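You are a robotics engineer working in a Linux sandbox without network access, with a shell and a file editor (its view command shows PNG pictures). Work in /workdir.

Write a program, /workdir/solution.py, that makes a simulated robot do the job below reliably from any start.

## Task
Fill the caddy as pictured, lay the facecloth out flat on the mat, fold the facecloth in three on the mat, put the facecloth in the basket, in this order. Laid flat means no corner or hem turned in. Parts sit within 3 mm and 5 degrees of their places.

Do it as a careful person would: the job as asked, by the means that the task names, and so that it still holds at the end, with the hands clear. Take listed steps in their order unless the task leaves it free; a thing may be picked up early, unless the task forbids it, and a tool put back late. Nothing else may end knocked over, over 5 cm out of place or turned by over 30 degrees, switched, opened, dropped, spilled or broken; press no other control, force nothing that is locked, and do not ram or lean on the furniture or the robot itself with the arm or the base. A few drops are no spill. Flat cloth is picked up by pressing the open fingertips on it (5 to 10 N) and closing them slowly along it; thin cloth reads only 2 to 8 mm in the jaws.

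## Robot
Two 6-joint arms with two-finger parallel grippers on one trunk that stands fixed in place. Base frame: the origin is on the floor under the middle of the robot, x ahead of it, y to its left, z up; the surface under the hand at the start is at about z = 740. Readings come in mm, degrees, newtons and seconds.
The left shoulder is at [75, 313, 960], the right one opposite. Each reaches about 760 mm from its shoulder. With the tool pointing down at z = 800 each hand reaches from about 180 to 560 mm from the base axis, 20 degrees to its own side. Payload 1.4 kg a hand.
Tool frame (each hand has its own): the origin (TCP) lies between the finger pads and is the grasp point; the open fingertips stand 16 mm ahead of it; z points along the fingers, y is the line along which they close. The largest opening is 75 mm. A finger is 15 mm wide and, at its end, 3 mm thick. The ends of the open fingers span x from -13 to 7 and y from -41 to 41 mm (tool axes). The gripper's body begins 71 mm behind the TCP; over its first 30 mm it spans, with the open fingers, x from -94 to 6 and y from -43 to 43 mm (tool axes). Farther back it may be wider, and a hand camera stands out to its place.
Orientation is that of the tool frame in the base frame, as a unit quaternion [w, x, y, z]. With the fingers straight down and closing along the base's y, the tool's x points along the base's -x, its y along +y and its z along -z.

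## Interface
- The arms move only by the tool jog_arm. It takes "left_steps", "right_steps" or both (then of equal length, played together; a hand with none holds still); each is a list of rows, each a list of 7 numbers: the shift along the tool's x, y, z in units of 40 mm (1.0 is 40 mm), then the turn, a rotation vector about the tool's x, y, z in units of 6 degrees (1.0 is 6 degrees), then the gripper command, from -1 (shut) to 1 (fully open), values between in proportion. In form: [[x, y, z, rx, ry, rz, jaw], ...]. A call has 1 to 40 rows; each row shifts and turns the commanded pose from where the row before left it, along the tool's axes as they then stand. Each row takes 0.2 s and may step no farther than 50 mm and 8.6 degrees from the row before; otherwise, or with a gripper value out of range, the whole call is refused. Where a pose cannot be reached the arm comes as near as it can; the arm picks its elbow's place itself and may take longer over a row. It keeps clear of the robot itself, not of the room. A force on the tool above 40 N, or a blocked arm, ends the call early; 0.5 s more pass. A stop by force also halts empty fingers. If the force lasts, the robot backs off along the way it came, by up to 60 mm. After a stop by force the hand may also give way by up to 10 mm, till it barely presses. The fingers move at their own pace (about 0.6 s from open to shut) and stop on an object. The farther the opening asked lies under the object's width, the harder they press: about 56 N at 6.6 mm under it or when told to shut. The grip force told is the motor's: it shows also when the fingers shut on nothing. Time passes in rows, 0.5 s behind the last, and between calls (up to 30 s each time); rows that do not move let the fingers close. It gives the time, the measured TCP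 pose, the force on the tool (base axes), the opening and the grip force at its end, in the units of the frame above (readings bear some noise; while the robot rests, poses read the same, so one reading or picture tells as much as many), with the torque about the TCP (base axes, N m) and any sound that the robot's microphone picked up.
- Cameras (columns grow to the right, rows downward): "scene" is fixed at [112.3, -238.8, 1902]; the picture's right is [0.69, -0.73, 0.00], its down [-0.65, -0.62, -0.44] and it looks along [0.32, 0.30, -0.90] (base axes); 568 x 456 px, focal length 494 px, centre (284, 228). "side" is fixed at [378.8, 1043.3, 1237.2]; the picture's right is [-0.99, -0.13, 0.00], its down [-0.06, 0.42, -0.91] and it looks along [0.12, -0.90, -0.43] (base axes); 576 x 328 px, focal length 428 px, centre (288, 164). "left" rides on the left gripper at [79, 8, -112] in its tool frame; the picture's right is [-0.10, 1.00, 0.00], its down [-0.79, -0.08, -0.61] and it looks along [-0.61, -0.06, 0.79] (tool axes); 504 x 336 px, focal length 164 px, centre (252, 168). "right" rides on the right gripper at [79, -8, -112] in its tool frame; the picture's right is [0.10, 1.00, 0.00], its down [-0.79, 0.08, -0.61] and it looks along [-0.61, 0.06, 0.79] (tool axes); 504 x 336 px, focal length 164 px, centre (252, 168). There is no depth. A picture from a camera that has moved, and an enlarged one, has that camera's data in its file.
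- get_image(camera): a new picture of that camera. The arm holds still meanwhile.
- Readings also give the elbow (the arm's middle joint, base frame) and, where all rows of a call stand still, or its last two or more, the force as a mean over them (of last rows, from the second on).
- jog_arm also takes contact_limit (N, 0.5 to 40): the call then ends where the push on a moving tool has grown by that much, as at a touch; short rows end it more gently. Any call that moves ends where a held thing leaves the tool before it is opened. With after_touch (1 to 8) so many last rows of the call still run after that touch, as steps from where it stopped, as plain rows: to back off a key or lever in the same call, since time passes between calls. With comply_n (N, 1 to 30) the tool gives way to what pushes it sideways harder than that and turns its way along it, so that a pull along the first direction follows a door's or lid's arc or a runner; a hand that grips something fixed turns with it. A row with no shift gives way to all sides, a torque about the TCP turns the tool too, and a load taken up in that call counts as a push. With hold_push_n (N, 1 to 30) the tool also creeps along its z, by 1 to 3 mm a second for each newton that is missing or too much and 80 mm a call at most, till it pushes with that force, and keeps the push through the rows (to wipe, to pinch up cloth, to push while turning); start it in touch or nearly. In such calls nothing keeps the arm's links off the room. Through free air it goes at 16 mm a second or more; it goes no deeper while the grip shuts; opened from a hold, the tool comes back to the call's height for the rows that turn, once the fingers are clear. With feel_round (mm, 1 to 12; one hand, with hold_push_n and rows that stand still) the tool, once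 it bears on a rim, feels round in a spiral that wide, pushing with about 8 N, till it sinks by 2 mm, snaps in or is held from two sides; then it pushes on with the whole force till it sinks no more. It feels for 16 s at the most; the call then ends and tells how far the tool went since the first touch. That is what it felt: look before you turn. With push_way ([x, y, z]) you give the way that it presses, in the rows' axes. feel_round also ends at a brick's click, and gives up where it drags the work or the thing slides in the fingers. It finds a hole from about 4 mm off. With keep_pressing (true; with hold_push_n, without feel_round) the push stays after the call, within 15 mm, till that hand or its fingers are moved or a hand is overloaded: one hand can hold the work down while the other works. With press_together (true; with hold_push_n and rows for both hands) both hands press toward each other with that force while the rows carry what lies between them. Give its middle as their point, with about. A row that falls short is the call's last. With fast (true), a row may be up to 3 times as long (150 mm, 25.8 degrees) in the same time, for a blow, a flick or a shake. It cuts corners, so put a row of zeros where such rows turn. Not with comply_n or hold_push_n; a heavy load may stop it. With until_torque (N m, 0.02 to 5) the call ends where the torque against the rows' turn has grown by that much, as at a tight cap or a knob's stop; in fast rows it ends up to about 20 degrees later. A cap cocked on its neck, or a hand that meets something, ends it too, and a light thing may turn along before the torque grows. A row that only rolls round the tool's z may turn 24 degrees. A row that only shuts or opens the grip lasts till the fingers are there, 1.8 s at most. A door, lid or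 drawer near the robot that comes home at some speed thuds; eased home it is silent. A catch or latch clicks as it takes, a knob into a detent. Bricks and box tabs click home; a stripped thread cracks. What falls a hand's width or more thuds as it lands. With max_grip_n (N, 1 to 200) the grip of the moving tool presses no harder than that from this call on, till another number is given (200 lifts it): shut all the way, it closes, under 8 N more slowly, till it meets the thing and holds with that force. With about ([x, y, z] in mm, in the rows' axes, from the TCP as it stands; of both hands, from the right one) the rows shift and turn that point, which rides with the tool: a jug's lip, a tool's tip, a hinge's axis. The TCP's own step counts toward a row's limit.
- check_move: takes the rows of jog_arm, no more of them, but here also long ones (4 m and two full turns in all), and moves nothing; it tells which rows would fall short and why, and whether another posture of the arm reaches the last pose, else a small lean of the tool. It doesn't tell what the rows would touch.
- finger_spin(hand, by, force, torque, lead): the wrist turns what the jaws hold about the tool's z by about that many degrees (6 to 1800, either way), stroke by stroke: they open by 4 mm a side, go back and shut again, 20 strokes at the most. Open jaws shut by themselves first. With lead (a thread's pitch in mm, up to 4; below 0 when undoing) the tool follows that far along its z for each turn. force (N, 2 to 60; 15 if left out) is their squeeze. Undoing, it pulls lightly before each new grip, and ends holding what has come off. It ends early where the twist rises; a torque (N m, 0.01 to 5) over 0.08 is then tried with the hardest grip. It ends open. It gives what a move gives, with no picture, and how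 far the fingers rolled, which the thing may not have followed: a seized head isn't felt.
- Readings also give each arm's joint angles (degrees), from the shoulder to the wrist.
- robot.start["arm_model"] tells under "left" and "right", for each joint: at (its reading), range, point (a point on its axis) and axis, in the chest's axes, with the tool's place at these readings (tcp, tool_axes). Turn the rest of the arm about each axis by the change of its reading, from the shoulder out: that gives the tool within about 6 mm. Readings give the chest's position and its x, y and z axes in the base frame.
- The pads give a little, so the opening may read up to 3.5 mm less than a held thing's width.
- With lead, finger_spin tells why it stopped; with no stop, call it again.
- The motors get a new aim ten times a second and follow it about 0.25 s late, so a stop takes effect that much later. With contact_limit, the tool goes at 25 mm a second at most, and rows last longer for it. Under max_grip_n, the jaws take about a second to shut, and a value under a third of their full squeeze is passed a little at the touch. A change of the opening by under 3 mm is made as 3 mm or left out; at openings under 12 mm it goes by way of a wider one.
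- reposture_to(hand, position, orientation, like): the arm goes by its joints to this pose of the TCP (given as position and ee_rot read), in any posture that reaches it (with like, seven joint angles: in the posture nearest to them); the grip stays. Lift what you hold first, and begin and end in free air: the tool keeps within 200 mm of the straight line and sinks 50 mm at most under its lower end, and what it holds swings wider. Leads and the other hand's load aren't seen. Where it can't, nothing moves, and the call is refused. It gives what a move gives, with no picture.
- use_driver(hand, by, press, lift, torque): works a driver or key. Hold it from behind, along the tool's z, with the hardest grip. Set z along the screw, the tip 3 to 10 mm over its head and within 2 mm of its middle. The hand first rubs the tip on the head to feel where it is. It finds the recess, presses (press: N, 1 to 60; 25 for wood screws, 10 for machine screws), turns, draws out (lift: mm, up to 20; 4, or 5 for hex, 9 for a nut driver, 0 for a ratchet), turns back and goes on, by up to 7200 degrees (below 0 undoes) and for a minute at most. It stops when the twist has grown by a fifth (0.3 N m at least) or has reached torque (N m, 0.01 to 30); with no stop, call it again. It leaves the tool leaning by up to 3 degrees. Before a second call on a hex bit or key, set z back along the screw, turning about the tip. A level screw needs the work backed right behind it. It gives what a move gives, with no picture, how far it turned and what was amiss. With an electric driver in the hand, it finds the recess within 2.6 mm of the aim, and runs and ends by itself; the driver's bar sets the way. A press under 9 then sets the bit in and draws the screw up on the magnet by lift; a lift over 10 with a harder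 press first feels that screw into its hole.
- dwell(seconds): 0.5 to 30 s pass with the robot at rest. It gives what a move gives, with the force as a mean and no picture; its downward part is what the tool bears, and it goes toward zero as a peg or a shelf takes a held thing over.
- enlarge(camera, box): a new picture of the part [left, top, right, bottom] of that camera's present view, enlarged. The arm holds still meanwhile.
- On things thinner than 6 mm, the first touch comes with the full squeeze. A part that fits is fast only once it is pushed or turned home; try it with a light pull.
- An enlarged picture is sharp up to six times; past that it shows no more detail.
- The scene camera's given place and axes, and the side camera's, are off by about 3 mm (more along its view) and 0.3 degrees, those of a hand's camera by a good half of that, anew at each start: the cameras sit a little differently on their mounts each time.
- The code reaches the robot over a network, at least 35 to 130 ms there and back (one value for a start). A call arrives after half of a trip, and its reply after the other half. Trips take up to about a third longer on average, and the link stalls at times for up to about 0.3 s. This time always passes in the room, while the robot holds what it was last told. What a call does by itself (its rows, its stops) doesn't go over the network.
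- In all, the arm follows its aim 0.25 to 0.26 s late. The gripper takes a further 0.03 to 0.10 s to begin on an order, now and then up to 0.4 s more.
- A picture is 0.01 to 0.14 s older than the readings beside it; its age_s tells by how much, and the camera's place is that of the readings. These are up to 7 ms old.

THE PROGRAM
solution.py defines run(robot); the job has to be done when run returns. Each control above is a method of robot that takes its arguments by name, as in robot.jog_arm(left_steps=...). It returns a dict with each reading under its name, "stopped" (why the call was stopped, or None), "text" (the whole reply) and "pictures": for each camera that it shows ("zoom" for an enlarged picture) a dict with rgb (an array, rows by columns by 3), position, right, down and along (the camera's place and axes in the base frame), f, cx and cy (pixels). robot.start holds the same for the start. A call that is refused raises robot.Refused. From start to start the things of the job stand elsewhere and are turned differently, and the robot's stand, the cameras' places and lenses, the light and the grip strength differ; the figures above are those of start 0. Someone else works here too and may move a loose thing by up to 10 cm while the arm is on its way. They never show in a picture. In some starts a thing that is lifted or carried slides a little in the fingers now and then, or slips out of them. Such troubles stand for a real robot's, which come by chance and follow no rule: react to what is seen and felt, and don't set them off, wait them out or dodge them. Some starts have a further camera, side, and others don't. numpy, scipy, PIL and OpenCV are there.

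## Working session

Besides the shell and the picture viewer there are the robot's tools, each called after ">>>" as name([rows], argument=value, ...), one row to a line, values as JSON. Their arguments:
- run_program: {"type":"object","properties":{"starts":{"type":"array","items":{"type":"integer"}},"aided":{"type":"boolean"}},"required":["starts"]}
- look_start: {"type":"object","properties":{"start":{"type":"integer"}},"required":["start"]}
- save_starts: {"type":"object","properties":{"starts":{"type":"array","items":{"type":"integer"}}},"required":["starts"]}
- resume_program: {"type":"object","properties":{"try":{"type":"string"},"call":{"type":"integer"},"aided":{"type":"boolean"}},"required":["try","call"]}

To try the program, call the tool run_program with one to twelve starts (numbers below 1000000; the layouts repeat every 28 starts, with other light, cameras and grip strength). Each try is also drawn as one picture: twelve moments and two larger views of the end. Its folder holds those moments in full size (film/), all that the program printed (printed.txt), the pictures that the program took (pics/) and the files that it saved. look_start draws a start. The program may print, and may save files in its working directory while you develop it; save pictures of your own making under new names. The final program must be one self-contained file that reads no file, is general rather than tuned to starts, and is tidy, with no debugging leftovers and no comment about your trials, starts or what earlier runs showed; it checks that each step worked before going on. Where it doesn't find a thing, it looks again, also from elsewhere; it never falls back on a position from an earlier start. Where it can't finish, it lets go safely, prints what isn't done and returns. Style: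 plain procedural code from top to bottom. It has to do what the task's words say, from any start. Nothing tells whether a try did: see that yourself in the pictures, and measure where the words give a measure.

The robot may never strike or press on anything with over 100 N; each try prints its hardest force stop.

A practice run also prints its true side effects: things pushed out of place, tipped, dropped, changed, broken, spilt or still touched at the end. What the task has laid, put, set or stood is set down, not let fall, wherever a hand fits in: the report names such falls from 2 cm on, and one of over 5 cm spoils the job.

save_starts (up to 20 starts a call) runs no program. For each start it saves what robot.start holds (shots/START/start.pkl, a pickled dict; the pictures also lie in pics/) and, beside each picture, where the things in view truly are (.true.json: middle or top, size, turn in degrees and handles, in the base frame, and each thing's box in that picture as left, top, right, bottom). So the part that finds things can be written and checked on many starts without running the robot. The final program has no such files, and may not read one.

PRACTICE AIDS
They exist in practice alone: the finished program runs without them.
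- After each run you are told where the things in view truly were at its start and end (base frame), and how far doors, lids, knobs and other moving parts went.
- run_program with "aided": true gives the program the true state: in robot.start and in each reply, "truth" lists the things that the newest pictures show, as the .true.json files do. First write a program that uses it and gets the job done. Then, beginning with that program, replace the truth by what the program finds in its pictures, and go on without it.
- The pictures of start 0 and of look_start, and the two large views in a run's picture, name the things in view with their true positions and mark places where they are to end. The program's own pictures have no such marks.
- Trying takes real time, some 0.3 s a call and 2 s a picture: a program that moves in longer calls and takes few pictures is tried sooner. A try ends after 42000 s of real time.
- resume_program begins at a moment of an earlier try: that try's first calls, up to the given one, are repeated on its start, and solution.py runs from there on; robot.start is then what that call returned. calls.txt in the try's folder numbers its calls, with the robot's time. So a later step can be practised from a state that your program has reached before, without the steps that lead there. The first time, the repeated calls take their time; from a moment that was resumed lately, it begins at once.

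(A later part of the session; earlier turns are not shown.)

```bash
cd /workdir; cat src/p1_motion.py src/p2_moves.py
```

```text
"""Fill the toiletry caddy, lay the facecloth flat, fold it in three and put it in the basket."""
import cv2
import numpy as np
from scipy import ndimage
from scipy.optimize import least_squares
from scipy.spatial.transform import Rotation

HANDS = ("left", "right")
SIDE = {"left": 1, "right": -1}
JOINTS = [0, 1, 3, 4, 5, 6]                 # the third reading belongs to no real joint
TABLE = 740.0
UP = np.array([0.0, 0.0, 1.0])
TIP = np.array([-3.0, 0.0, 16.0])           # middle of the fingertips, tool frame

S = {}                                      # the robot, its last reply and what has been learnt


# ---------------------------------------------------------------- geometry

def vec(*values):
    return np.array(values, float)


def norm(v):
    return float(np.linalg.norm(v))


def unit(v):
    return np.asarray(v, float) / max(norm(v), 1e-9)


def at(xy, z):
    return vec(xy[0], xy[1], z)


def rot(v):
    return Rotation.from_rotvec(v).as_matrix()


def rotvec(R):
    return Rotation.from_matrix(R).as_rotvec()


def turn(degrees):
    return rot(UP * np.radians(degrees))


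def heading(v):
    return float(np.degrees(np.arctan2(v[1], v[0])))


def direction(degrees):
    return vec(np.cos(np.radians(degrees)), np.sin(np.radians(degrees)))


def wrap(degrees, period=360.0):
    return (degrees + period / 2) % period - period / 2


def attitude(yaw, pitch=0.0, roll=0.0):
    """Fingers down, then leaning by pitch toward the heading yaw; they close across that heading."""
    return turn(yaw) @ rot([0, -np.radians(pitch), 0]) @ rot([np.radians(roll), 0, 0]) @ np.diag([-1.0, 1.0, -1.0])


def from_shoulder(hand, p):
    return vec(p[0], p[1]) - S["arm"][hand]["points"][0][:2]


# ---------------------------------------------------------------- arm model

def load_arm(start, hand):
    model = start["arm_model"][hand]
    chest = np.array(start["chest position"])
    return {"at": np.array(model["at"])[JOINTS], "range": np.array(model["range"])[JOINTS],
            "points": np.array(model["point"])[JOINTS] + chest,
            "axes": np.array([unit(model["axis"][j]) for j in JOINTS]),
            "tcp": np.array(model["tcp"]) + chest,
            "tool": Rotation.from_matrix(np.array(model["tool_axes"]).T).as_matrix()}


def forward(hand, q):
    """Tool position and orientation at the joint angles q, and each joint's axis and a point on it."""
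    arm = S["arm"][hand]
    turns = rot(arm["axes"] * np.radians(q - arm["at"])[:, None])
    R, t, axes, points = np.eye(3), np.zeros(3), [], []
    for axis, point, Q in zip(arm["axes"], arm["points"], turns):
        axes.append(R @ axis)
        points.append(R @ point + t)
        t, R = t + R @ (point - Q @ point), R @ Q
    return R @ arm["tcp"] + t, R @ arm["tool"], np.array(axes), np.array(points)


def inverse(hand, P, R, q=None):
    """Joint angles for a tool pose, and the room (degrees) to the joint limits and to a straight elbow.

    Out of reach, the room is below 0 and the angles are those that come nearest.
    """
    low, high = S["arm"][hand]["range"].T
    low = np.maximum(low, [-180, -180, 15, -180, -180, -180])
    if q is None:
        q = vec(-SIDE[hand] * heading(from_shoulder(hand, P)), 35, 75, 50, 90, 0)
    best, least, damping = q, np.inf, 20.0
    for _ in range(30):
        p, r, axes, points = forward(hand, q)
        error = np.r_[P - p, 200 * rotvec(R @ r.T)]
        if norm(error) < 0.02:
            return q, float(np.minimum((q - low) * [1, 1, 0.25, 1, 1, 1], high - q).min())
        if norm(error) < least:
            if least - norm(error) < 0.002:
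                break
            best, least, left, damping = q, norm(error), error, max(20.0, damping / 4)
            J = np.r_[np.cross(axes, p - points).T, 200 * axes.T]
            pull = J.T @ left
            J = J * ~(((q <= low) & (pull < 0)) | ((q >= high) & (pull > 0)))
        else:
            damping *= 10
        step = np.degrees(np.linalg.solve(J.T @ J + damping * np.eye(6), J.T @ left))
        q = np.clip(best + step * min(1, 25 / max(1e-9, np.abs(step).max())), low, high)
    return best, -0.01 - least


# ---------------------------------------------------------------- where the hands truly are

# What lies between the readings and the truth: joint offsets, shift and tilt of the arm's base,
# shift and tilt of the hand camera on its mount.
ERROR_MEAN = np.r_[np.zeros(10), -1.0, np.zeros(6)]
ERROR_SPREAD = vec(0.7, 1.2, 1.2, 1.8, 1.8, 1.8, 7, 4, 4, 0.25, 0.4, 1.7, 1.7, 1.7, 0.2, 0.2, 0.2)
CAMERA_MOUNT = vec(79, 0, -112)
FRICTION = vec(0.22, 0.85, 0.6, 0.65, 0.55, 0.55)       # degrees by which each joint trails its command


def angles(hand):
    """The joint angles, refined by the finer reading of the TCP's position."""
    q = np.array(S["reply"][hand + "_joint angles"])[JOINTS]
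    P, _, axes, points = forward(hand, q)
    lever = np.radians(np.cross(axes, P - points)).T
    return q + lever.T @ np.linalg.solve(lever @ lever.T + 16 * np.eye(3), S["reply"][hand + "_position"] - P)


def reading(hand):
    return forward(hand, angles(hand))[:2]


def opening(hand):
    return S["reply"][hand + "_grip_width"]


def error_terms(hand, q, camera=False):
    """How each error shifts (mm) and turns (degrees) the tool, or its camera, about the TCP."""
    P, R, axes, points = forward(hand, q)

    def turning(about, pivots):
        return np.r_[np.radians(np.cross(about, P - pivots)).T, about.T]

    def shifting(ways):
        return np.r_[ways, np.zeros((3, 3))]

    mount = np.c_[shifting(R), turning(R.T, P + R @ CAMERA_MOUNT)]
    return np.c_[turning(axes, points), shifting(np.eye(3)), turning(np.eye(3)[:2], points[0]), mount * camera]


def hand_error(hand, q, camera=False):
    information, weighted = S["errors"][hand]
    return error_terms(hand, q, camera) @ np.linalg.solve(information, weighted)


def learn_error(hand, q, seen, covariance):
    terms = error_terms(hand, q, camera=True)
    weight = np.linalg.inv(covariance + np.diag([0.8] * 3 + [0.15] * 3) ** 2)
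    information, weighted = S["errors"][hand]
    S["errors"][hand] = information + terms.T @ weight @ terms, weighted + terms.T @ weight @ seen


def tool_pose(hand):
    P, R = reading(hand)
    error = hand_error(hand, angles(hand))
    return P + error[:3], rot(np.radians(error[3:])) @ R


def solve(hand, P, R, q=None):
    """The joint readings at which the tool truly has this pose, and the room to the joint limits."""
    q, room = inverse(hand, P, R, q)
    for _ in range(2):
        error = hand_error(hand, q)
        q, room = inverse(hand, P - error[:3], rot(-np.radians(error[3:])) @ R, q)
    return q, room


def reachable(hand, poses, room=5.0):
    return all(solve(hand, P, R)[1] >= room for P, R in poses)


# ---------------------------------------------------------------- moving

def begin(robot):
    S.update(robot=robot, start=robot.start, reply=robot.start, arm={}, errors={}, aim={}, jaw={})
    for hand in HANDS:
        S["arm"][hand] = load_arm(robot.start, hand)
        S["errors"][hand] = np.diag(ERROR_SPREAD ** -2), ERROR_MEAN / ERROR_SPREAD ** 2
        S["aim"][hand] = angles(hand)
        S["jaw"][hand] = 75.0


def send(tracks, jaws=None, ease=False, **options):
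    """Play rows that lead each hand through its list of joint aims. Returns why it stopped early, or None.

    The fingers get their new opening at once or, with ease, little by little.
    """
    before = dict(S["jaw"])
    S["jaw"].update(jaws or {})
    count = max(len(track) for track in tracks.values())
    for first in range(0, count, 40):
        steps, played = {}, {}
        for hand, track in tracks.items():
            played[hand] = [S["aim"][hand]] + list(track[first:first + 40])
            poses = [forward(hand, q)[:2] for q in played[hand]]
            widths = np.linspace(before[hand] if ease else S["jaw"][hand], S["jaw"][hand], count + 1)[first + 1:]
            steps[hand + "_steps"] = [[*map(float, R0.T @ (P1 - P0) / 40), *map(float, np.degrees(rotvec(R0.T @ R1)) / 6),
                                       float(np.clip(width / 37.5 - 1, -1, 1))]
                                      for (P0, R0), (P1, R1), width in zip(poses, poses[1:], widths)]
        S["reply"] = S["robot"].jog_arm(**steps, **options)
        stopped = S["reply"]["stopped"]
        for hand, track in played.items():
            if not stopped and norm(forward(hand, track[-1])[0] - reading(hand)[0]) > 45:
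                stopped = "fell short"
                print("FELL SHORT", [line for line in S["reply"]["text"].split("\n") if ": [" not in line])
        if stopped:
            print("STOPPED", stopped[:150], count, {h: (reading(h)[0], angles(h), S["reply"][h + "_wrist_force"], np.array(t)[-12::3].round().tolist()) for h, t in played.items()})
        for hand, track in played.items():
            S["aim"][hand] = angles(hand) if stopped else track[-1]
        if stopped:
            return stopped
    return None


def between(hand, q0, q1, count, straight):
    """Joint aims from q0 to q1, with the tool on a straight line if asked and possible, else with the joints turning evenly."""
    shares = np.arange(1, count + 1) / count
    even = [q0 + s * (q1 - q0) for s in shares]
    if not straight:
        return even
    (P0, R0), (P1, R1) = forward(hand, q0)[:2], forward(hand, q1)[:2]
    line = [inverse(hand, P0 + s * (P1 - P0), R0 @ rot(s * rotvec(R0.T @ R1)), q) for s, q in zip(shares, even)]
    return [q for q, _ in line] if min(room for _, room in line) > -15 else even


def row_length(hand, track, speed):
    poses = [forward(hand, q)[:2] for q in track]
    return max(max(norm(P1 - P0) / min(48, speed * 0.2), np.degrees(norm(rotvec(R0.T @ R1))) / 8.3)
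               for (P0, R0), (P1, R1) in zip(poses, poses[1:]))


def move_joints(goals, jaws=None, speed=240, straight=True, still=0, **options):
    """Take the hands through equally long lists of joint aims, in step with each other."""
    tracks = {hand: [S["aim"][hand]] for hand in goals}
    for leg in zip(*goals.values()):
        count, length = 1, 2.0
        while length > 1:
            parts = {hand: [tracks[hand][-1]] + between(hand, tracks[hand][-1], q, count, straight)
                     for hand, q in zip(goals, leg)}
            length = max(row_length(hand, part, speed) for hand, part in parts.items())
            if length > 1 and count > 60:
                straight = False
            count = int(np.ceil(count * length))
        for hand, part in parts.items():
            tracks[hand] += part[1:]
    return send({hand: track[1:] + track[-1:] * still for hand, track in tracks.items()}, jaws, **options)


def move(paths, jaws=None, **options):
    """Take the hands through equally long lists of true tool poses."""
    return move_joints({hand: [solve(hand, P, R)[0] for P, R in path] for hand, path in paths.items()}, jaws, **options)


def grip(jaws, rows=1, **options):
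    return send({hand: [S["aim"][hand]] * rows for hand in jaws}, jaws, **options)


def creep(goals, point=np.zeros(3), insist=False, speed=60):
    """One short step to true tool poses, each joint led by its friction; point (tool frame) is kept exact.

    With insist, a joint that has stuck short of its goal is led farther than before.
    """
    aims = {}
    for hand, (P, R) in goals.items():
        q, aim = angles(hand), S["aim"][hand]
        gap = np.clip(solve(hand, P, R, q)[0] - q, -15, 15)
        p, r, axes, points = forward(hand, q)
        lever = np.cross(axes, p + r @ point - points).T
        idle = np.where(np.abs(gap) < [0, 0, 0, 0.4, 0.4, 0.4], gap, 0)
        gap = gap - idle
        gap[:3] += np.linalg.lstsq(lever[:, :3], lever @ idle, rcond=0.05)[0]
        way = np.sign(gap) * (np.abs(gap) > [0.05, 0.08, 0.12, 0, 0, 0])
        lead = np.abs(gap) + 0.7 * FRICTION
        if insist:
            lead = np.maximum(lead, way * (aim - q) + np.minimum(np.abs(gap), 0.4 * FRICTION))
        aims[hand] = [np.where(way != 0, q + way * lead, aim)]
    return move_joints(aims, speed=speed, straight=False)


def settle(goals, tolerance=1.5, tries=4, point=np.zeros(3)):
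    """Creep until every hand is at its goal. Returns whether they all are."""
    for attempt in range(tries + 1):
        off = {}
        for hand, (P, R) in goals.items():
            p, r = tool_pose(hand)
            if norm(P + R @ point - p - r @ point) > tolerance or np.degrees(norm(rotvec(R @ r.T))) > 1.2:
                off[hand] = P, R
        if not off or attempt == tries or creep(off, point, insist=attempt > 0):
            return not off


def rise(hands, height, **options):
    """Straight up to this height, the fingers leaning outward as far as the arm needs."""
    paths = {}
    for hand in hands:
        P, R = tool_pose(hand)
        if P[2] < height - 10:
            out = unit(from_shoulder(hand, P))
            choices = [(at(P[:2] - back * out, height), rot(np.radians(lean) * vec(out[1], -out[0], 0)) @ R)
                       for back in (0, 20, 40, 80) for lean in (0, 5, 10, 20, 30)]
            paths[hand] = [next((pose for pose in choices if reachable(hand, [pose], 2)), choices[-1])]
    return move(paths, **options) if paths else None


def park(hands=HANDS):
    """Swing the hands out to the sides, where they hide nothing from the scene camera."""
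    rise(hands, 880)
    rest = vec(-75, 5, 104, 62, 90, 0)
    away = [hand for hand in hands if np.abs(S["aim"][hand] - rest).max() > 5]
    if away:
        move_joints({hand: [np.r_[S["aim"][hand][0] - 15, rest[1:]], rest] if S["aim"][hand][0] > -40 else [rest] * 2
                     for hand in away}, straight=False)
```

```bash
cd /workdir; cat src/p8_see_cloth.py src/p9_cloth.py
```

```text
# ---------------------------------------------------------------- seeing the cloth and the basket

CLOTH = 290.0               # side of the facecloth
CLOTH_TOP = MAT_TOP + 3
BASKET_SIZE, BASKET_TOP = (150.0, 340.0), TABLE + 32


def warmth(c):
    """About 0.55 for the cloth, 0.4 for wicker and 0 or less for the table and the mat."""
    return (c[..., 0] - c[..., 2]) / (c[..., 0] + 0.15)


def find_basket():
    cam = scene_view(block(S["mat"][:2] + [90, -400], 190, 280, BASKET_TOP))
    grid = level_grid(S["mat"][:2] + [-200, -800], S["mat"][:2] + [350, -100], (TABLE + BASKET_TOP) / 2, 2.0)
    warm = cv2.GaussianBlur(warmth(from_above(cam, balanced(cam), grid)), (0, 0), 1.5)
    wicker = ramp(warm, 0.12, 0.28) * (1 - 0.8 * ramp(warm, 0.44, 0.52))
    score, pose = best_matches(wicker, grid, lambda x, y: slab(x, y, BASKET_SIZE, 25), 215, np.arange(-40, 41, 4.0))[0]
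    score, pose = best_matches(wicker, grid, lambda x, y: slab(x, y, BASKET_SIZE, 25), 215, pose[2] + np.arange(-3, 4.0))[0]
    S["basket"] = pose if score > 0.45 else None
    return S["basket"] is not None


def cloth_mask(cam, grid):
    """The largest patch of the cloth's colour on this grid, leaving out the basket and the caddy."""
    warm = warmth(from_above(cam, cv2.GaussianBlur(balanced(cam), (0, 0), 0.7), grid))
    mask = warm > 0.27
    for place, size, top in ((S.get("basket"), BASKET_SIZE, BASKET_TOP), (S.get("caddy"), CADDY_SIZE, CADDY_TOP + 70)):
        if place is not None:
            body = block(place, size[0] / 2 + 4, size[1] / 2 + 4, top, place[2])
            mask &= sample(shadow_mask(cam, [body], 1), project(cam, grid)) < 0.5
    labels, count = ndimage.label(ndimage.binary_opening(mask, iterations=1))
    core = ndimage.sum(warm > 0.47, labels, np.arange(count + 1))
    return ndimage.binary_fill_holes(labels == core[1:].argmax() + 1) if count else mask & False


def outline_of(mask, grid):
    """Points a millimetre apart round the patch, anticlockwise as seen from above."""
    cells = max(cv2.findContours(mask.astype(np.uint8), cv2.RETR_EXTERNAL, cv2.CHAIN_APPROX_NONE)[0], key=len)[:, 0]
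    points = ndimage.gaussian_filter1d(grid[cells[:, 1], cells[:, 0], :2], 1.5, axis=0, mode="wrap")
    if cv2.contourArea(points.astype(np.float32), oriented=True) < 0:
        points = points[::-1]
    points = np.r_[points, points[:1]]
    run = np.r_[0, np.cumsum(np.linalg.norm(np.diff(points, axis=0), axis=1))]
    return np.stack([np.interp(np.arange(run[-1]), run, points[:, k]) for k in (0, 1)], 1)


def cross(a, b):
    return a[..., 0] * b[..., 1] - a[..., 1] * b[..., 0]


def leftward(v):
    return vec(-v[1], v[0])


def corners_of(outline, span=30):
    """The outline's corners in order. Blunt is how far a corner falls short of where its two edges meet."""
    after, before = np.roll(outline, -span, 0) - outline, np.roll(outline, span, 0) - outline
    angle = np.degrees(np.arctan2(cross(after, before), (after * before).sum(1))) % 360
    corners = []
    for i in np.flatnonzero((angle == ndimage.minimum_filter1d(angle, 2 * span + 1, mode="wrap")) & (angle < 132)):
        around = np.roll(outline, -i, 0)
        a, b = unit(around[45] - around[14]), unit(around[-45] - around[-14])
        apex = around[14] + a * cross(around[-14] - around[14], b) / max(cross(a, b), 0.2)
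        corners.append({"index": i, "point": outline[i], "after": a, "before": b, "blunt": norm(apex - outline[i]),
                        "angle": float(np.degrees(np.arctan2(cross(a, b), a @ b)) % 360)})
    return corners


def describe_cloth(cam, low, high):
    grid = level_grid(low, high, CLOTH_TOP, 1.0)
    mask = cloth_mask(cam, grid)
    if mask.sum() < 6000:
        return None
    outline = outline_of(mask, grid)
    return {"outline": outline, "corners": corners_of(outline), "area": float(mask.sum()), "centre": grid[mask].mean(0)[:2]}


def look_at_cloth():
    """The cloth's outline, corners, area and centre as the scene camera sees them with the hands out of the way."""
    park()
    cloth = describe_cloth(scene_view(), S["mat"][:2] - [280, 750], S["mat"][:2] + [225, 400])
    if cloth is None:
        return None
    low, high = cloth["outline"].min(0) - 25, cloth["outline"].max(0) + 25
    cam = scene_view(block((low + high) / 2, *(high - low) / 2, CLOTH_TOP))
    cloth = describe_cloth(cam, low, high)
    debug_cloth(cam, cloth)
    return cloth


def edge_between(cloth, first, second):
    count = (second["index"] - first["index"]) % len(cloth["outline"])
    return np.roll(cloth["outline"], -first["index"], 0)[:count + 1]


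def bulge(edge):
    """The farthest that an edge strays from the straight line between its ends."""
    return float(np.abs(cross(edge - edge[0], unit(edge[-1] - edge[0]))).max())


def four_corners(cloth):
    """Near left, near right, far right and far left corner if the outline has just these four, else None."""
    corners = cloth["corners"]
    if len(corners) != 4:
        return None
    first = int(np.argmax([corner["point"] @ vec(-1, 1) for corner in corners]))
    return corners[first:] + corners[:first]


def lies_flat(cloth):
    """Whether the cloth shows its whole area and four full edges and corners, and lies square on the mat."""
    corners = four_corners(cloth)
    if corners is None:
        return False
    edges = [edge_between(cloth, a, b) for a, b in zip(corners, corners[1:] + corners[:1])]
    print("flat?", round(cloth["area"] / CLOTH ** 2, 3), [(round(norm(e[-1] - e[0])), round(bulge(e))) for e in edges],
          [(round(c["angle"]), round(c["blunt"])) for c in corners], round(beyond(cloth["outline"], S["mat"], MAT_SIZE).max()),
          round(heading(edges[0][0] - edges[0][-1]) - 90))
    return (cloth["area"] > 0.945 * CLOTH ** 2
            and all(norm(edge[-1] - edge[0]) > CLOTH - 22 and bulge(edge) < 16 for edge in edges)
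            and all(abs(corner["angle"] - 90) < 18 and corner["blunt"] < 7 for corner in corners)
            and beyond(cloth["outline"], S["mat"], MAT_SIZE).max() < 5)


# ---------------------------------------------------------------- handling cloth

PINCH = 40.0                            # opening of the fingers before a pinch
SIDE_INSET, HEM_INSET = 27.0, 17.0      # where a corner is pinched
GATHER = PINCH / 2 - 3                  # how far each finger travels in a pinch


def fingertip_pose(p, yaw, pitch):
    """The tool pose whose lowest fingertip edges are at p."""
    R = attitude(yaw, pitch)
    return p - R @ vec(np.clip(pitch - 3, -13, 7), 0, 16), R


def reach_for(hand, p, yaw, least=0, most=42, lifts=(0,), room=3.0):
    """The steepest pose that puts the fingertips at p, heading as near to yaw as may be, or None."""
    swivel = wrap(yaw - heading(from_shoulder(hand, p)))
    for pitch in range(least, most + 1, 3):
        for keep in (1.0, 0.75) if pitch < 24 else (1.0, 0.75, 0.5, 0.25, 0.0):
            pose = fingertip_pose(p, yaw - (1 - keep) * swivel, pitch)
            if reachable(hand, [raised(pose, lift) for lift in lifts], room):
                return pose
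    return None


def hands_apart(poses):
    """The least gap between the two hands and forearms at these poses."""
    bodies = []
    for hand, (P, R) in poses.items():
        joints = forward(hand, solve(hand, P, R)[0])[3]
        links = np.r_[np.linspace(joints[2], joints[3], 6), np.linspace(joints[3], P - 110 * R[:, 2], 4)]
        bodies.append((np.r_[hand_points(PINCH) * [1, SIDE[hand], 1] @ R.T + P, links], np.r_[np.zeros(len(hand_points(0))), np.full(10, 45)]))
    (a, ra), (b, rb) = bodies
    return float((np.linalg.norm(a[:, None] - b, axis=-1) - ra[:, None] - rb).min())


def pinch_poses(wishes, least=0):
    """Poses for a pinch at (place, yaw) with each hand, clear of each other and of the caddy, or None."""
    poses = {hand: reach_for(hand, at(p, CLOTH_TOP - 1), yaw, int(least), lifts=(0, 50)) for hand, (p, yaw) in wishes.items()}
    if any(pose is None for pose in poses.values()) or len(poses) == 2 and hands_apart(poses) < 40:
        return None
    return poses


def resync(hands):
    """Give the arms an absolute aim, since a call that presses shifts it by an amount that is not told."""
    for hand in hands:
        P, R = forward(hand, S["aim"][hand])[:2]
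        S["reply"] = S["robot"].reposture_to(hand=hand, position=P.tolist(), like=list(S["reply"][hand + "_joint angles"]),
                                             orientation=np.roll(Rotation.from_matrix(R).as_quat(), 1).tolist())


def shift_hands(shifts, rows, jaws=None, **options):
    """Shift the aims of the hands evenly over so many rows."""
    tracks = {}
    for hand, shift in shifts.items():
        P, R = forward(hand, S["aim"][hand])[:2]
        tracks[hand] = [inverse(hand, P + share * shift, R, S["aim"][hand])[0] for share in np.arange(1, rows + 1) / rows]
    return send(tracks, jaws, ease=True, **options)


def toward_each_other(hands, distance):
    """For two hands, shifts along their closing lines by which they approach each other."""
    if len(hands) == 1:
        return {hand: np.zeros(3) for hand in hands}
    poses = {hand: tool_pose(hand) for hand in hands}
    across = poses["left"][0] - poses["right"][0]
    return {hand: -SIDE[hand] * distance * at(R[:, 1], 0) * np.sign(R[:, 1] @ across) for hand, (_, R) in poses.items()}


def holds_cloth(hands):
    return all(opening(hand) > 1.2 for hand in hands)


def pinch(poses, width=PINCH, shifts=None, push=6.5):
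    """Press the open fingertips on the cloth, close them slowly and lift a little. Returns whether all hold cloth."""
    rise(poses, 860)
    over = {hand: reach_for(hand, at(P, 880), heading(-R[:, 0]), most=70, room=1) for hand, (P, R) in poses.items()}
    move({hand: [over[hand], raised(pose, 50)] for hand, pose in poses.items()}, {hand: width for hand in poses}, straight=False)
    move({hand: [raised(pose, 14)] for hand, pose in poses.items()}, speed=120)
    settle({hand: raised(pose, 8) for hand, pose in poses.items()}, 3, 1)
    for hand, (_, R) in poses.items():
        grip({hand: width}, 6, hold_push_n=push, push_way=(R.T @ -UP).tolist())
        P, R = forward(hand, S["aim"][hand])[:2]
        S["aim"][hand] = inverse(hand, at(P, reading(hand)[0][2] - 8), R, S["aim"][hand])[0]
    shift_hands(shifts or toward_each_other(poses, 0.8 * GATHER), int(width / 5), {hand: 0 for hand in poses}, max_grip_n=40)
    grip({hand: 0 for hand in poses})
    for hand in poses: show(hand, "shut")
    shift_hands({hand: UP * 30 for hand in poses}, 2)
    resync(poses)
    print("pinched", [opening(hand) for hand in poses])
    return holds_cloth(poses)


def lead_cloth(way, speed=200, most=80):
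    """Take the fingertips through a list of {hand: (point, yaw)}. Returns whether they got there with the cloth."""
    paths = {hand: [reach_for(hand, *wishes[hand], most=42 if wishes[hand][0][2] < 790 else most, room=1.5) for wishes in way]
             for hand in way[0]}
    if any(pose is None for path in paths.values() for pose in path):
        print("UNREACHABLE", way, paths)
        return False
    return move(paths, speed=speed) is None and holds_cloth(paths)


def release(hands, width=PINCH):
    """Open the fingers, so that they smooth out what they had gathered, and draw them up clear of the cloth."""
    shift_hands(toward_each_other(hands, -GATHER - 4), 6, {hand: width for hand in hands})
    for hand in hands: show(hand, "opened")
    rise(hands, 850, speed=150)


def lower_and_release(hands):
    """Set down whatever the hands still hold, right where they are."""
    held = [hand for hand in hands if holds_cloth([hand])]
    for hand in held:
        P, R = tool_pose(hand)
        spot = vec(np.clip(P[0], S["mat"][0] - 110, min(S["mat"][0] + 60, 560)), P[1], CLOTH_TOP + 10)
        lead_cloth([{hand: (spot, heading(-R[:, 0]))}])
    for hand in hands:
        release([hand])


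def yaw_of(pose):
    return heading(-pose[1][:, 0])


def pitch_of(pose):
    return float(np.degrees(np.arccos(np.clip(-pose[1][2, 2], -1, 1))))


def hem_wishes(left, right):
    """Where and how the hands pinch the two corners of a hem, given in the order of the outline."""
    wishes = {}
    for hand, corner, along, side in (("left", left, left["after"], 1), ("right", right, right["before"], -1)):
        inward = side * leftward(along)
        slant = max(0.0, 1 / np.tan(np.radians(np.clip(corner["angle"], 55, 90))))
        wishes[hand] = corner["point"] + (SIDE_INSET + HEM_INSET * slant) * along + HEM_INSET * inward, heading(inward)
    return wishes


# ---------------------------------------------------------------- laying the cloth flat

def best_hem(cloth):
    """Two neighbouring corners, a whole hem apart, that the hands can take together: (wishes, poses) or None."""
    corners, choices = cloth["corners"], []
    for left, right in zip(corners, corners[1:] + corners[:1]):
        edge = edge_between(cloth, left, right)
        facing = heading(leftward(edge[-1] - edge[0]))
        fault = abs(len(edge) - CLOTH + 4) / 25 + (len(edge) - norm(edge[-1] - edge[0])) / 40 + abs(facing) / 150 \
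            + sum(abs(corner["angle"] - 90) / 40 + corner["blunt"] / 25 for corner in (left, right))
        print("hem", left["point"], len(edge), round(facing), round(fault, 2))
        if fault < 3.2 and abs(facing) < 75:
            choices.append((fault, hem_wishes(left, right)))
    for _, wishes in sorted(choices, key=lambda choice: choice[0]):
        for keep in (1.0, 0.7):
            poses = pinch_poses({hand: (p, keep * yaw) for hand, (p, yaw) in wishes.items()})
            if poses is not None:
                return wishes, poses
    return None


def spread(wishes, poses):
    """Lift the cloth by two corners till it hangs free, then lay it on the mat from the far side toward the robot."""
    x, y = S["mat"][:2]
    half = CLOTH / 2 - SIDE_INSET - GATHER + 2
    twist = {hand: float(np.clip(wrap(yaw_of(poses[hand]) - wishes[hand][1]), -30, 30)) for hand in HANDS}

    def pair(ahead, z, twisted=0.0):
        return {hand: (vec(ahead, y + SIDE[hand] * half, z), twisted * twist[hand]) for hand in HANDS}

    far, near = min(x + 180, 732), x - 8 - CLOTH / 2 + HEM_INSET
    done = (pinch(poses)
            and lead_cloth([{hand: (at(wishes[hand][0], 810), yaw_of(poses[hand])) for hand in HANDS},
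                            pair(x - 50, 900), pair(x + 40, 1030), pair(far, 1030)])
            and lead_cloth([pair(far - 25, 995), pair(far - 110, 915), pair(far - 200, 830, 0.5), pair(far - 270, 775, 1),
                            pair(near, 762, 1), pair(near, MAT_TOP, 1)], 170))
    if done:
        release(HANDS)
    else:
        lower_and_release(HANDS)


def drag(cloth, tries):
    """Take the cloth by a corner that sticks out and draw it across the mat, so that other corners come to light."""
    x, y = S["mat"][:2]
    way = 1 if cloth["centre"][1] < y + 10 else -1
    hand = "right" if way > 0 else "left"
    corners = sorted(cloth["corners"], key=lambda corner: corner["angle"] - way * corner["point"][1])
    for corner in corners:
        inward = unit(corner["after"] + corner["before"])
        p, yaw = corner["point"] + (26 + 6 * (tries % 3)) * inward, heading(-inward)
        poses = pinch_poses({hand: (p, yaw if abs(wrap(yaw - heading(from_shoulder(hand, p)))) < 105 else yaw + 180)})
        if poses is not None:
            break
    else:
        return
    goal = vec(x - 15, y + way * 125)
    while reach_for(hand, at(goal, 790), 0, most=36) is None and way * (goal[1] - y) > -100:
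        goal[1] -= way * 10
    yaw = yaw_of(poses[hand])
    if pinch(poses) and lead_cloth([{hand: (at(p, 790), yaw)}, {hand: (at(goal - 20 * unit(goal - p), 790), 60 * way)},
                                    {hand: (at(goal, CLOTH_TOP + 3), 60 * way)}], 150):
        release([hand])
    else:
        lower_and_release([hand])


def lay_flat():
    """Work the cloth until it is seen to lie flat on the mat. Returns it as seen, or None."""
    for tries in range(TRIES):
        cloth = look_at_cloth()
        if cloth is not None and lies_flat(cloth):
            return cloth
        if cloth is not None and tries < TRIES - 1:
            hem = best_hem(cloth)
            print("ACTION", "spread" if hem else "drag", S["reply"]["clock"])
            if hem:
                spread(*hem)
            else:
                drag(cloth, tries)
    return None


# ---------------------------------------------------------------- folding, and into the basket

def fold_in_three(cloth):
    """Carry the near hem out over the far one and back, so that the cloth lies in three layers on its far third."""
    near_left, near_right, far_right, far_left = four_corners(cloth)
    wishes = hem_wishes(near_left, near_right)
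    sides = {"left": far_left["point"] - near_left["point"], "right": far_right["point"] - near_right["point"]}
    across = unit(leftward(far_right["point"] - far_left["point"]))
    middle_far = (far_left["point"] + far_right["point"]) / 2
    half = norm(wishes["left"][0] - wishes["right"][0]) / 2 - GATHER + V["stretch"]
    centre = (wishes["left"][0] + wishes["right"][0]) / 2

    def stage(short, height):
        middle = middle_far - short * across
        return {hand: (at(middle + SIDE[hand] * half * leftward(across), CLOTH_TOP + height), heading(across)) for hand in HANDS}

    way = [stage(*where) for where in V["way"]]
    ends = [reach_for(hand, *way[-1][hand]) for hand in HANDS]
    poses = pinch_poses(wishes, min(24, max(pitch_of(pose) for pose in ends)))
    if poses is not None and pinch(poses) and lead_cloth(way[:2], 130):
        side("peak", at(middle_far - 80 * across, 800), 180)
        lead_cloth(way[2:3], 110)
        side("turn", at(middle_far - 80 * across, 800), 180)
        lead_cloth(way[3:], 110)
        release(HANDS)
        return True
    lower_and_release(HANDS)
    return False


def strip_of(cloth):
    """Middle, direction (to the left), length and width of the least rectangle round the cloth."""
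    centre, (a, b), angle = cv2.minAreaRect(cloth["outline"].astype(np.float32))
    along = direction(angle if a > b else angle + 90)
    return vec(*centre), along * np.sign(along[1]), max(a, b), min(a, b)


def into_basket(cloth):
    """Grip all three layers at the strip's right end and draw it lengthwise over the rim into the basket."""
    centre, along, length, _ = strip_of(cloth)
    middle = cloth["outline"][np.abs(cross(along, cloth["outline"] - centre)) < 12]
    end = centre + along * ((middle - centre) @ along).min()
    width, outside = V["width"], V["outside"]
    p, yaw = end + (width / 2 - outside) * along, heading(along) - 90
    P, R = reach_for("right", at(p, CLOTH_TOP + 2), yaw, lifts=(0, 50))
    tips = P + R @ TIP
    R = rot(np.radians(V["roll"]) * at(-leftward(along), 0)) @ R
    if not pinch({"right": (tips - R @ TIP, R)}, width, {"right": at(along, 0) * V["shift"] * width / 2}, V["push"]):
        release(["right"])
        return False
    side("gripped", at(p, 780), 120)
    basket, axis = S["basket"][:2], direction(S["basket"][2] + 90)
    held = p + along * V["shift"] * width / 2
    stop = basket - axis * (length / 2 - norm(held - end) + 10)
    rim = basket + axis * BASKET_SIZE[1] / 2
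    lead_cloth([{"right": (at(held - 25 * along, 800), yaw)}, {"right": (at(rim - 10 * axis, V["high"]), S["basket"][2])},
                {"right": (at(basket, V["high"]), S["basket"][2])}], 120)
    side("drag", at(rim, 780), 230)
    lead_cloth([{"right": (at(stop + 20 * axis, 785), S["basket"][2])}, {"right": (at(stop, 754), S["basket"][2])}], 120)
    release(["right"], 45)
    return True
```

>>> resume_program(try="014_start14", call=82, aided=true)

```text
start 14: the program ran to its end; ended at 202 s after 45 calls; force stops 0; side effects: none; picture: runs/015_start14/film.png
truly, at the start (base frame, mm): orange shampoo bottle middle [356.0, 324.0, 778.0], turned -154.0 degrees; white lotion bottle middle [462.0, 382.0, 778.0], turned -120.0 degrees; pink soap pack middle [320.0, 178.0, 764.0], turned -6.0 degrees; blue dental kit middle [454.0, 224.0, 782.0], turned -89.0 degrees; facecloth middle [369.0, -428.0, 762.0], its own corners [[387.0, -430.0, 743.0], [365.0, -522.0, 744.0], [399.0, -446.0, 801.0], [360.0, -295.0, 743.0]], 27% lying open; mat top [470.0, -40.0, 744.0], turned -90.0 degrees; basket top [564.0, -407.0, 744.0], turned -95.0 degrees; onyx caddy middle [550.0, 260.0, 754.0], turned -90.0 degrees
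truly, at the end (base frame, mm): orange shampoo bottle middle [356.0, 324.0, 778.0], turned -154.0 degrees; white lotion bottle middle [462.0, 382.0, 778.0], turned -120.0 degrees; pink soap pack middle [320.0, 178.0, 764.0], turned -6.0 degrees; blue dental kit middle [454.0, 224.0, 782.0], turned -89.0 degrees; facecloth middle [558.0, -402.0, 753.0], its own corners [[623.0, -268.0, 755.0], [598.0, -546.0, 747.0], [495.0, -535.0, 763.0], [526.0, -259.0, 764.0]], 37% lying open; mat top [470.0, -40.0, 744.0], turned -90.0 degrees; basket top [564.0, -407.0, 744.0], turned -95.0 degrees; spectacle case middle [395.0, -785.0, 753.0], turned -4.0 degrees; perfume middle [475.0, -700.0, 753.0], turned 2.0 degrees
truly, parts that move: mailer left inner wall turns from 90 (shut) to 0 (open) degrees: 0 at the start, 0 to 0 on the way, 0 at the end
```

```bash
cd /workdir; ls runs/015_start14; cat runs/015_start14/log.txt | cut -c1-220; cat dev/h.py; cat dev/shn.py
```

```text
calls.txt
ck_folded.pkl
film
film.png
log.txt
pics
printed.txt
s01_cloth.pkl
s01_cloth.png
s02_peak.pkl
s02_peak.png
s03_turn.pkl
s03_turn.png
s04_cloth.pkl
s04_cloth.png
s05_folded.pkl
s05_folded.png
s06_gripped.pkl
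s06_gripped.png
s07_drag.pkl
s07_drag.png
s08_basket.pkl
s08_basket.png
solution.py
LOOK 1 135 0.973 ([[592, 114, 760], [601, -168, 750], [324, -176, 748], [318, 110, 750]], 0.98, 760.0)
shut left 150.2 P [339.7  61.6 762.4] lag [0.44, 1.01, 0.51, -0.65, 1.08, 0.75] F [-1.97, 3.4, 7.17] w 4.0 37.6 
shut right 150.2 P [ 343.6 -144.3  764. ] lag [0.44, 1.46, -0.08, -0.72, 0.46, 0.64] F [-2.3, -3.09, 8.73] w 4.0 37.0 
pinched [4.0, 4.0]
peak [[590, 114, 760], [602, -168, 750], [449, -140, 877], [444, 81, 877]] 0.52 902.0
turn [[590, 114, 760], [602, -168, 750], [549, -136, 807], [547, 84, 803]] 0.35 837.0
opened left 160.8 P [516.2  82.1 771.9] lag [-0.67, -1.05, 1.75, -0.38, 0.47, -0.79] F [9.9, -5.4, 0.0] w 40.3 0.3 
opened right 160.8 P [ 519.7 -153.3  773.5] lag [-0.8, 0.27, -0.33, 0.89, 0.56, -0.99] F [5.7, 3.1, 0.3] w 40.1 0.7 
fold True
LOOK 4 167 0.357 ([[590, 116, 757], [602, -168, 749], [501, -167, 760], [509, 99, 761]], 0.36, 778.0)
strip (array([555.1, -37.6]), array([-0.,  1.]), 296.4512023925781, 107.85065460205078)
folded [[590, 116, 757], [602, -168, 749], [501, -167, 760], [509, 99, 761]] 0.36 778.0
CHECKPOINT folded 169.7
shut right 182.0 P [ 562.4 -143.2  771.7] lag [0.51, 2.09, -1.56, 1.05, 0.71, 0.74] F [1.1, -1.47, 7.72] w 10.7 34.5 
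pinched [10.1]
gripped [[593, 111, 757], [584, -157, 770], [500, -152, 801], [510, 95, 762]] 0.35 803.0
drag [[623, -195, 750], [595, -426, 819], [510, -403, 849], [536, -197, 769]] 0.29 849.0
opened right 196.8 P [ 558.5 -521.9  777.2] lag [-0.07, 0.2, 0.93, -0.77, 0.06, -0.08] F [-3.88, 1.78, 1.09] w 44.7 0.2 
basket True
end 202.0 1539.5852019786835
# dev helpers, exec'd into the namespace of the program parts
import os, time, builtins, pickle
from PIL import Image
np.set_printoptions(precision=1,suppress=True,linewidth=200)
START=int(os.getcwd().split('start')[-1].split('_')[0]) if 'start' in os.getcwd() else -1
T0=time.time()
def print(*a):
    with open('log.txt','a') as f: builtins.print(*a,file=f)
def tr(name,r=None):
    for t in (r or S['reply']).get('truth',[]):
        if name in t['name']: return t
def show(h,tag=''):
    r=S['reply']; P,R=tool_pose(h)
    print(tag,h,r['clock'],'P',P,'lag',np.round(S['aim'][h]-angles(h),2).tolist(),'F',r.get(h+'_mean force',r[h+'_wrist_force']),'w',r[h+'_grip_width'],r[h+'_grip_force'],r['stopped'] or '')
def keep(tag,cam):
    S['n']=S.get('n',0)+1
    Image.fromarray(cam['rgb']).save(f"s{S['n']:02d}_{tag}.png")
    pickle.dump(cam,open(f"s{S['n']:02d}_{tag}.pkl",'wb'))
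def snap(tag,p,rad,cams=('side',)):
    for cam in cams:
        if cam in HANDS: r=S['robot'].get_image(camera=cam); z=r['pictures'][cam]
        else:
            if 'cams' not in S: S['cams']=dict(S['robot'].start.get('pictures',{}))
            if cam not in S['cams']: S['cams'][cam]=S['robot'].get_image(camera=cam)['pictures'][cam]
            c=S['cams'][cam]; u=project(c,p); k=c['f']*rad/norm(np.array(p)-c['position'])
            H,W=c['rgb'].shape[:2]
            r=S['robot'].enlarge(camera=cam,box=[int(max(0,u[0]-k)),int(max(0,u[1]-k*H/W)),int(min(W,u[0]+k)),int(min(H,u[1]+k*H/W))]); z=r['pictures']['zoom']
        keep(tag,z)
    t=tr('facecloth',r)
    if t: print(tag,np.array(t['own_corners']).astype(int).tolist(),t['lies_open'],t['top_z'])
    return t
def checkpoint(name):
    r=S['robot'].dwell(seconds=0.5); 
    pickle.dump({k:v for k,v in S.items() if k not in('robot','reply')},open(f'ck_{name}.pkl','wb')); print('CHECKPOINT',name,r['clock'])
def restore(robot,path):
    S.update(pickle.load(open(path,'rb'))); S['robot']=robot; S['reply']=robot.start; S['n']=0
def _draw(cam,edges,vis,col,im):
    for p in project(cam,edges[vis,0]):
        if 0<=p[0]<im.shape[1] and 0<=p[1]<im.shape[0]: im[int(p[1]),int(p[0])]=col
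def debug_fit(tag,cam,name,pose,share):
    print(tag,name,None if pose is None else (np.round(pose[0],2).tolist(),np.degrees(rotvec(pose[1]))),round(share,2),np.round(np.sqrt(np.diag(S['cov'])),2).tolist() if tag=='held' else '')
    S['n']=S.get('n',0)+1; im=cam['rgb'].copy()
    if pose is not None:
        _,e,_,v=item_edges(cam,name,pose); _draw(cam,e,v,(0,255,0),im)
    S['dbg']=(f"s{S['n']:02d}_{tag}.png",im); Image.fromarray(im).save(S['dbg'][0])
    pickle.dump(dict(cam=cam,name=name,pose=pose,tool=tool_pose('left'),caddy=S['caddy'],mat=S['mat'],items=dict(S['items'])),open(f"s{S['n']:02d}_{tag}.pkl",'wb'))
def debug_caddy(m,x,found):
    print('caddy fit',np.round(x,2).tolist(),found.sum(),len(found))
    _draw(m[0],m[1],m[3],(255,0,255),S['dbg'][1]); Image.fromarray(S['dbg'][1]).save(S['dbg'][0])
def debug_cloth(cam,cloth):
    keep('cloth',cam)
    t=tr('facecloth',S['robot'].dwell(seconds=0.5)) if 'truth' in S['start'] else None
    print('LOOK',S['n'],round(S['reply']['clock']),cloth and round(cloth['area']/CLOTH**2,3),t and (np.array(t['own_corners']).astype(int).tolist(),t['lies_open'],t['top_z']))
def side(tag,p=None,rad=220):
    cams=('side',) if 'side' in S['start']['pictures'] else ('scene',)
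    snap(tag,at(S['mat'],780) if p is None else p,rad,cams)
import sys,os; sys.path.insert(0,'/workdir/dev')
from lib import *
n=int(sys.argv[1]); cols=int(sys.argv[2]); sc=float(sys.argv[3]); pat=sys.argv[4] if len(sys.argv)>4 else 's[0-9]*'
ds=sorted(glob.glob('/workdir/runs/*'),key=lambda d:int(os.path.basename(d).split('_')[0]))[-n:]
fs=[f for d in ds for f in sorted(glob.glob(d+'/'+pat+'.png'))]
sheet([np.array(Image.open(f).convert('RGB')) for f in fs],cols,'/workdir/v/a.png',[f.split('/')[-2].split('start')[1]+' '+os.path.basename(f)[:-4] for f in fs],sc)
```

```bash
cd /workdir; python3 dev/shn.py 1 3 0.9
```

```text
(no output)
```

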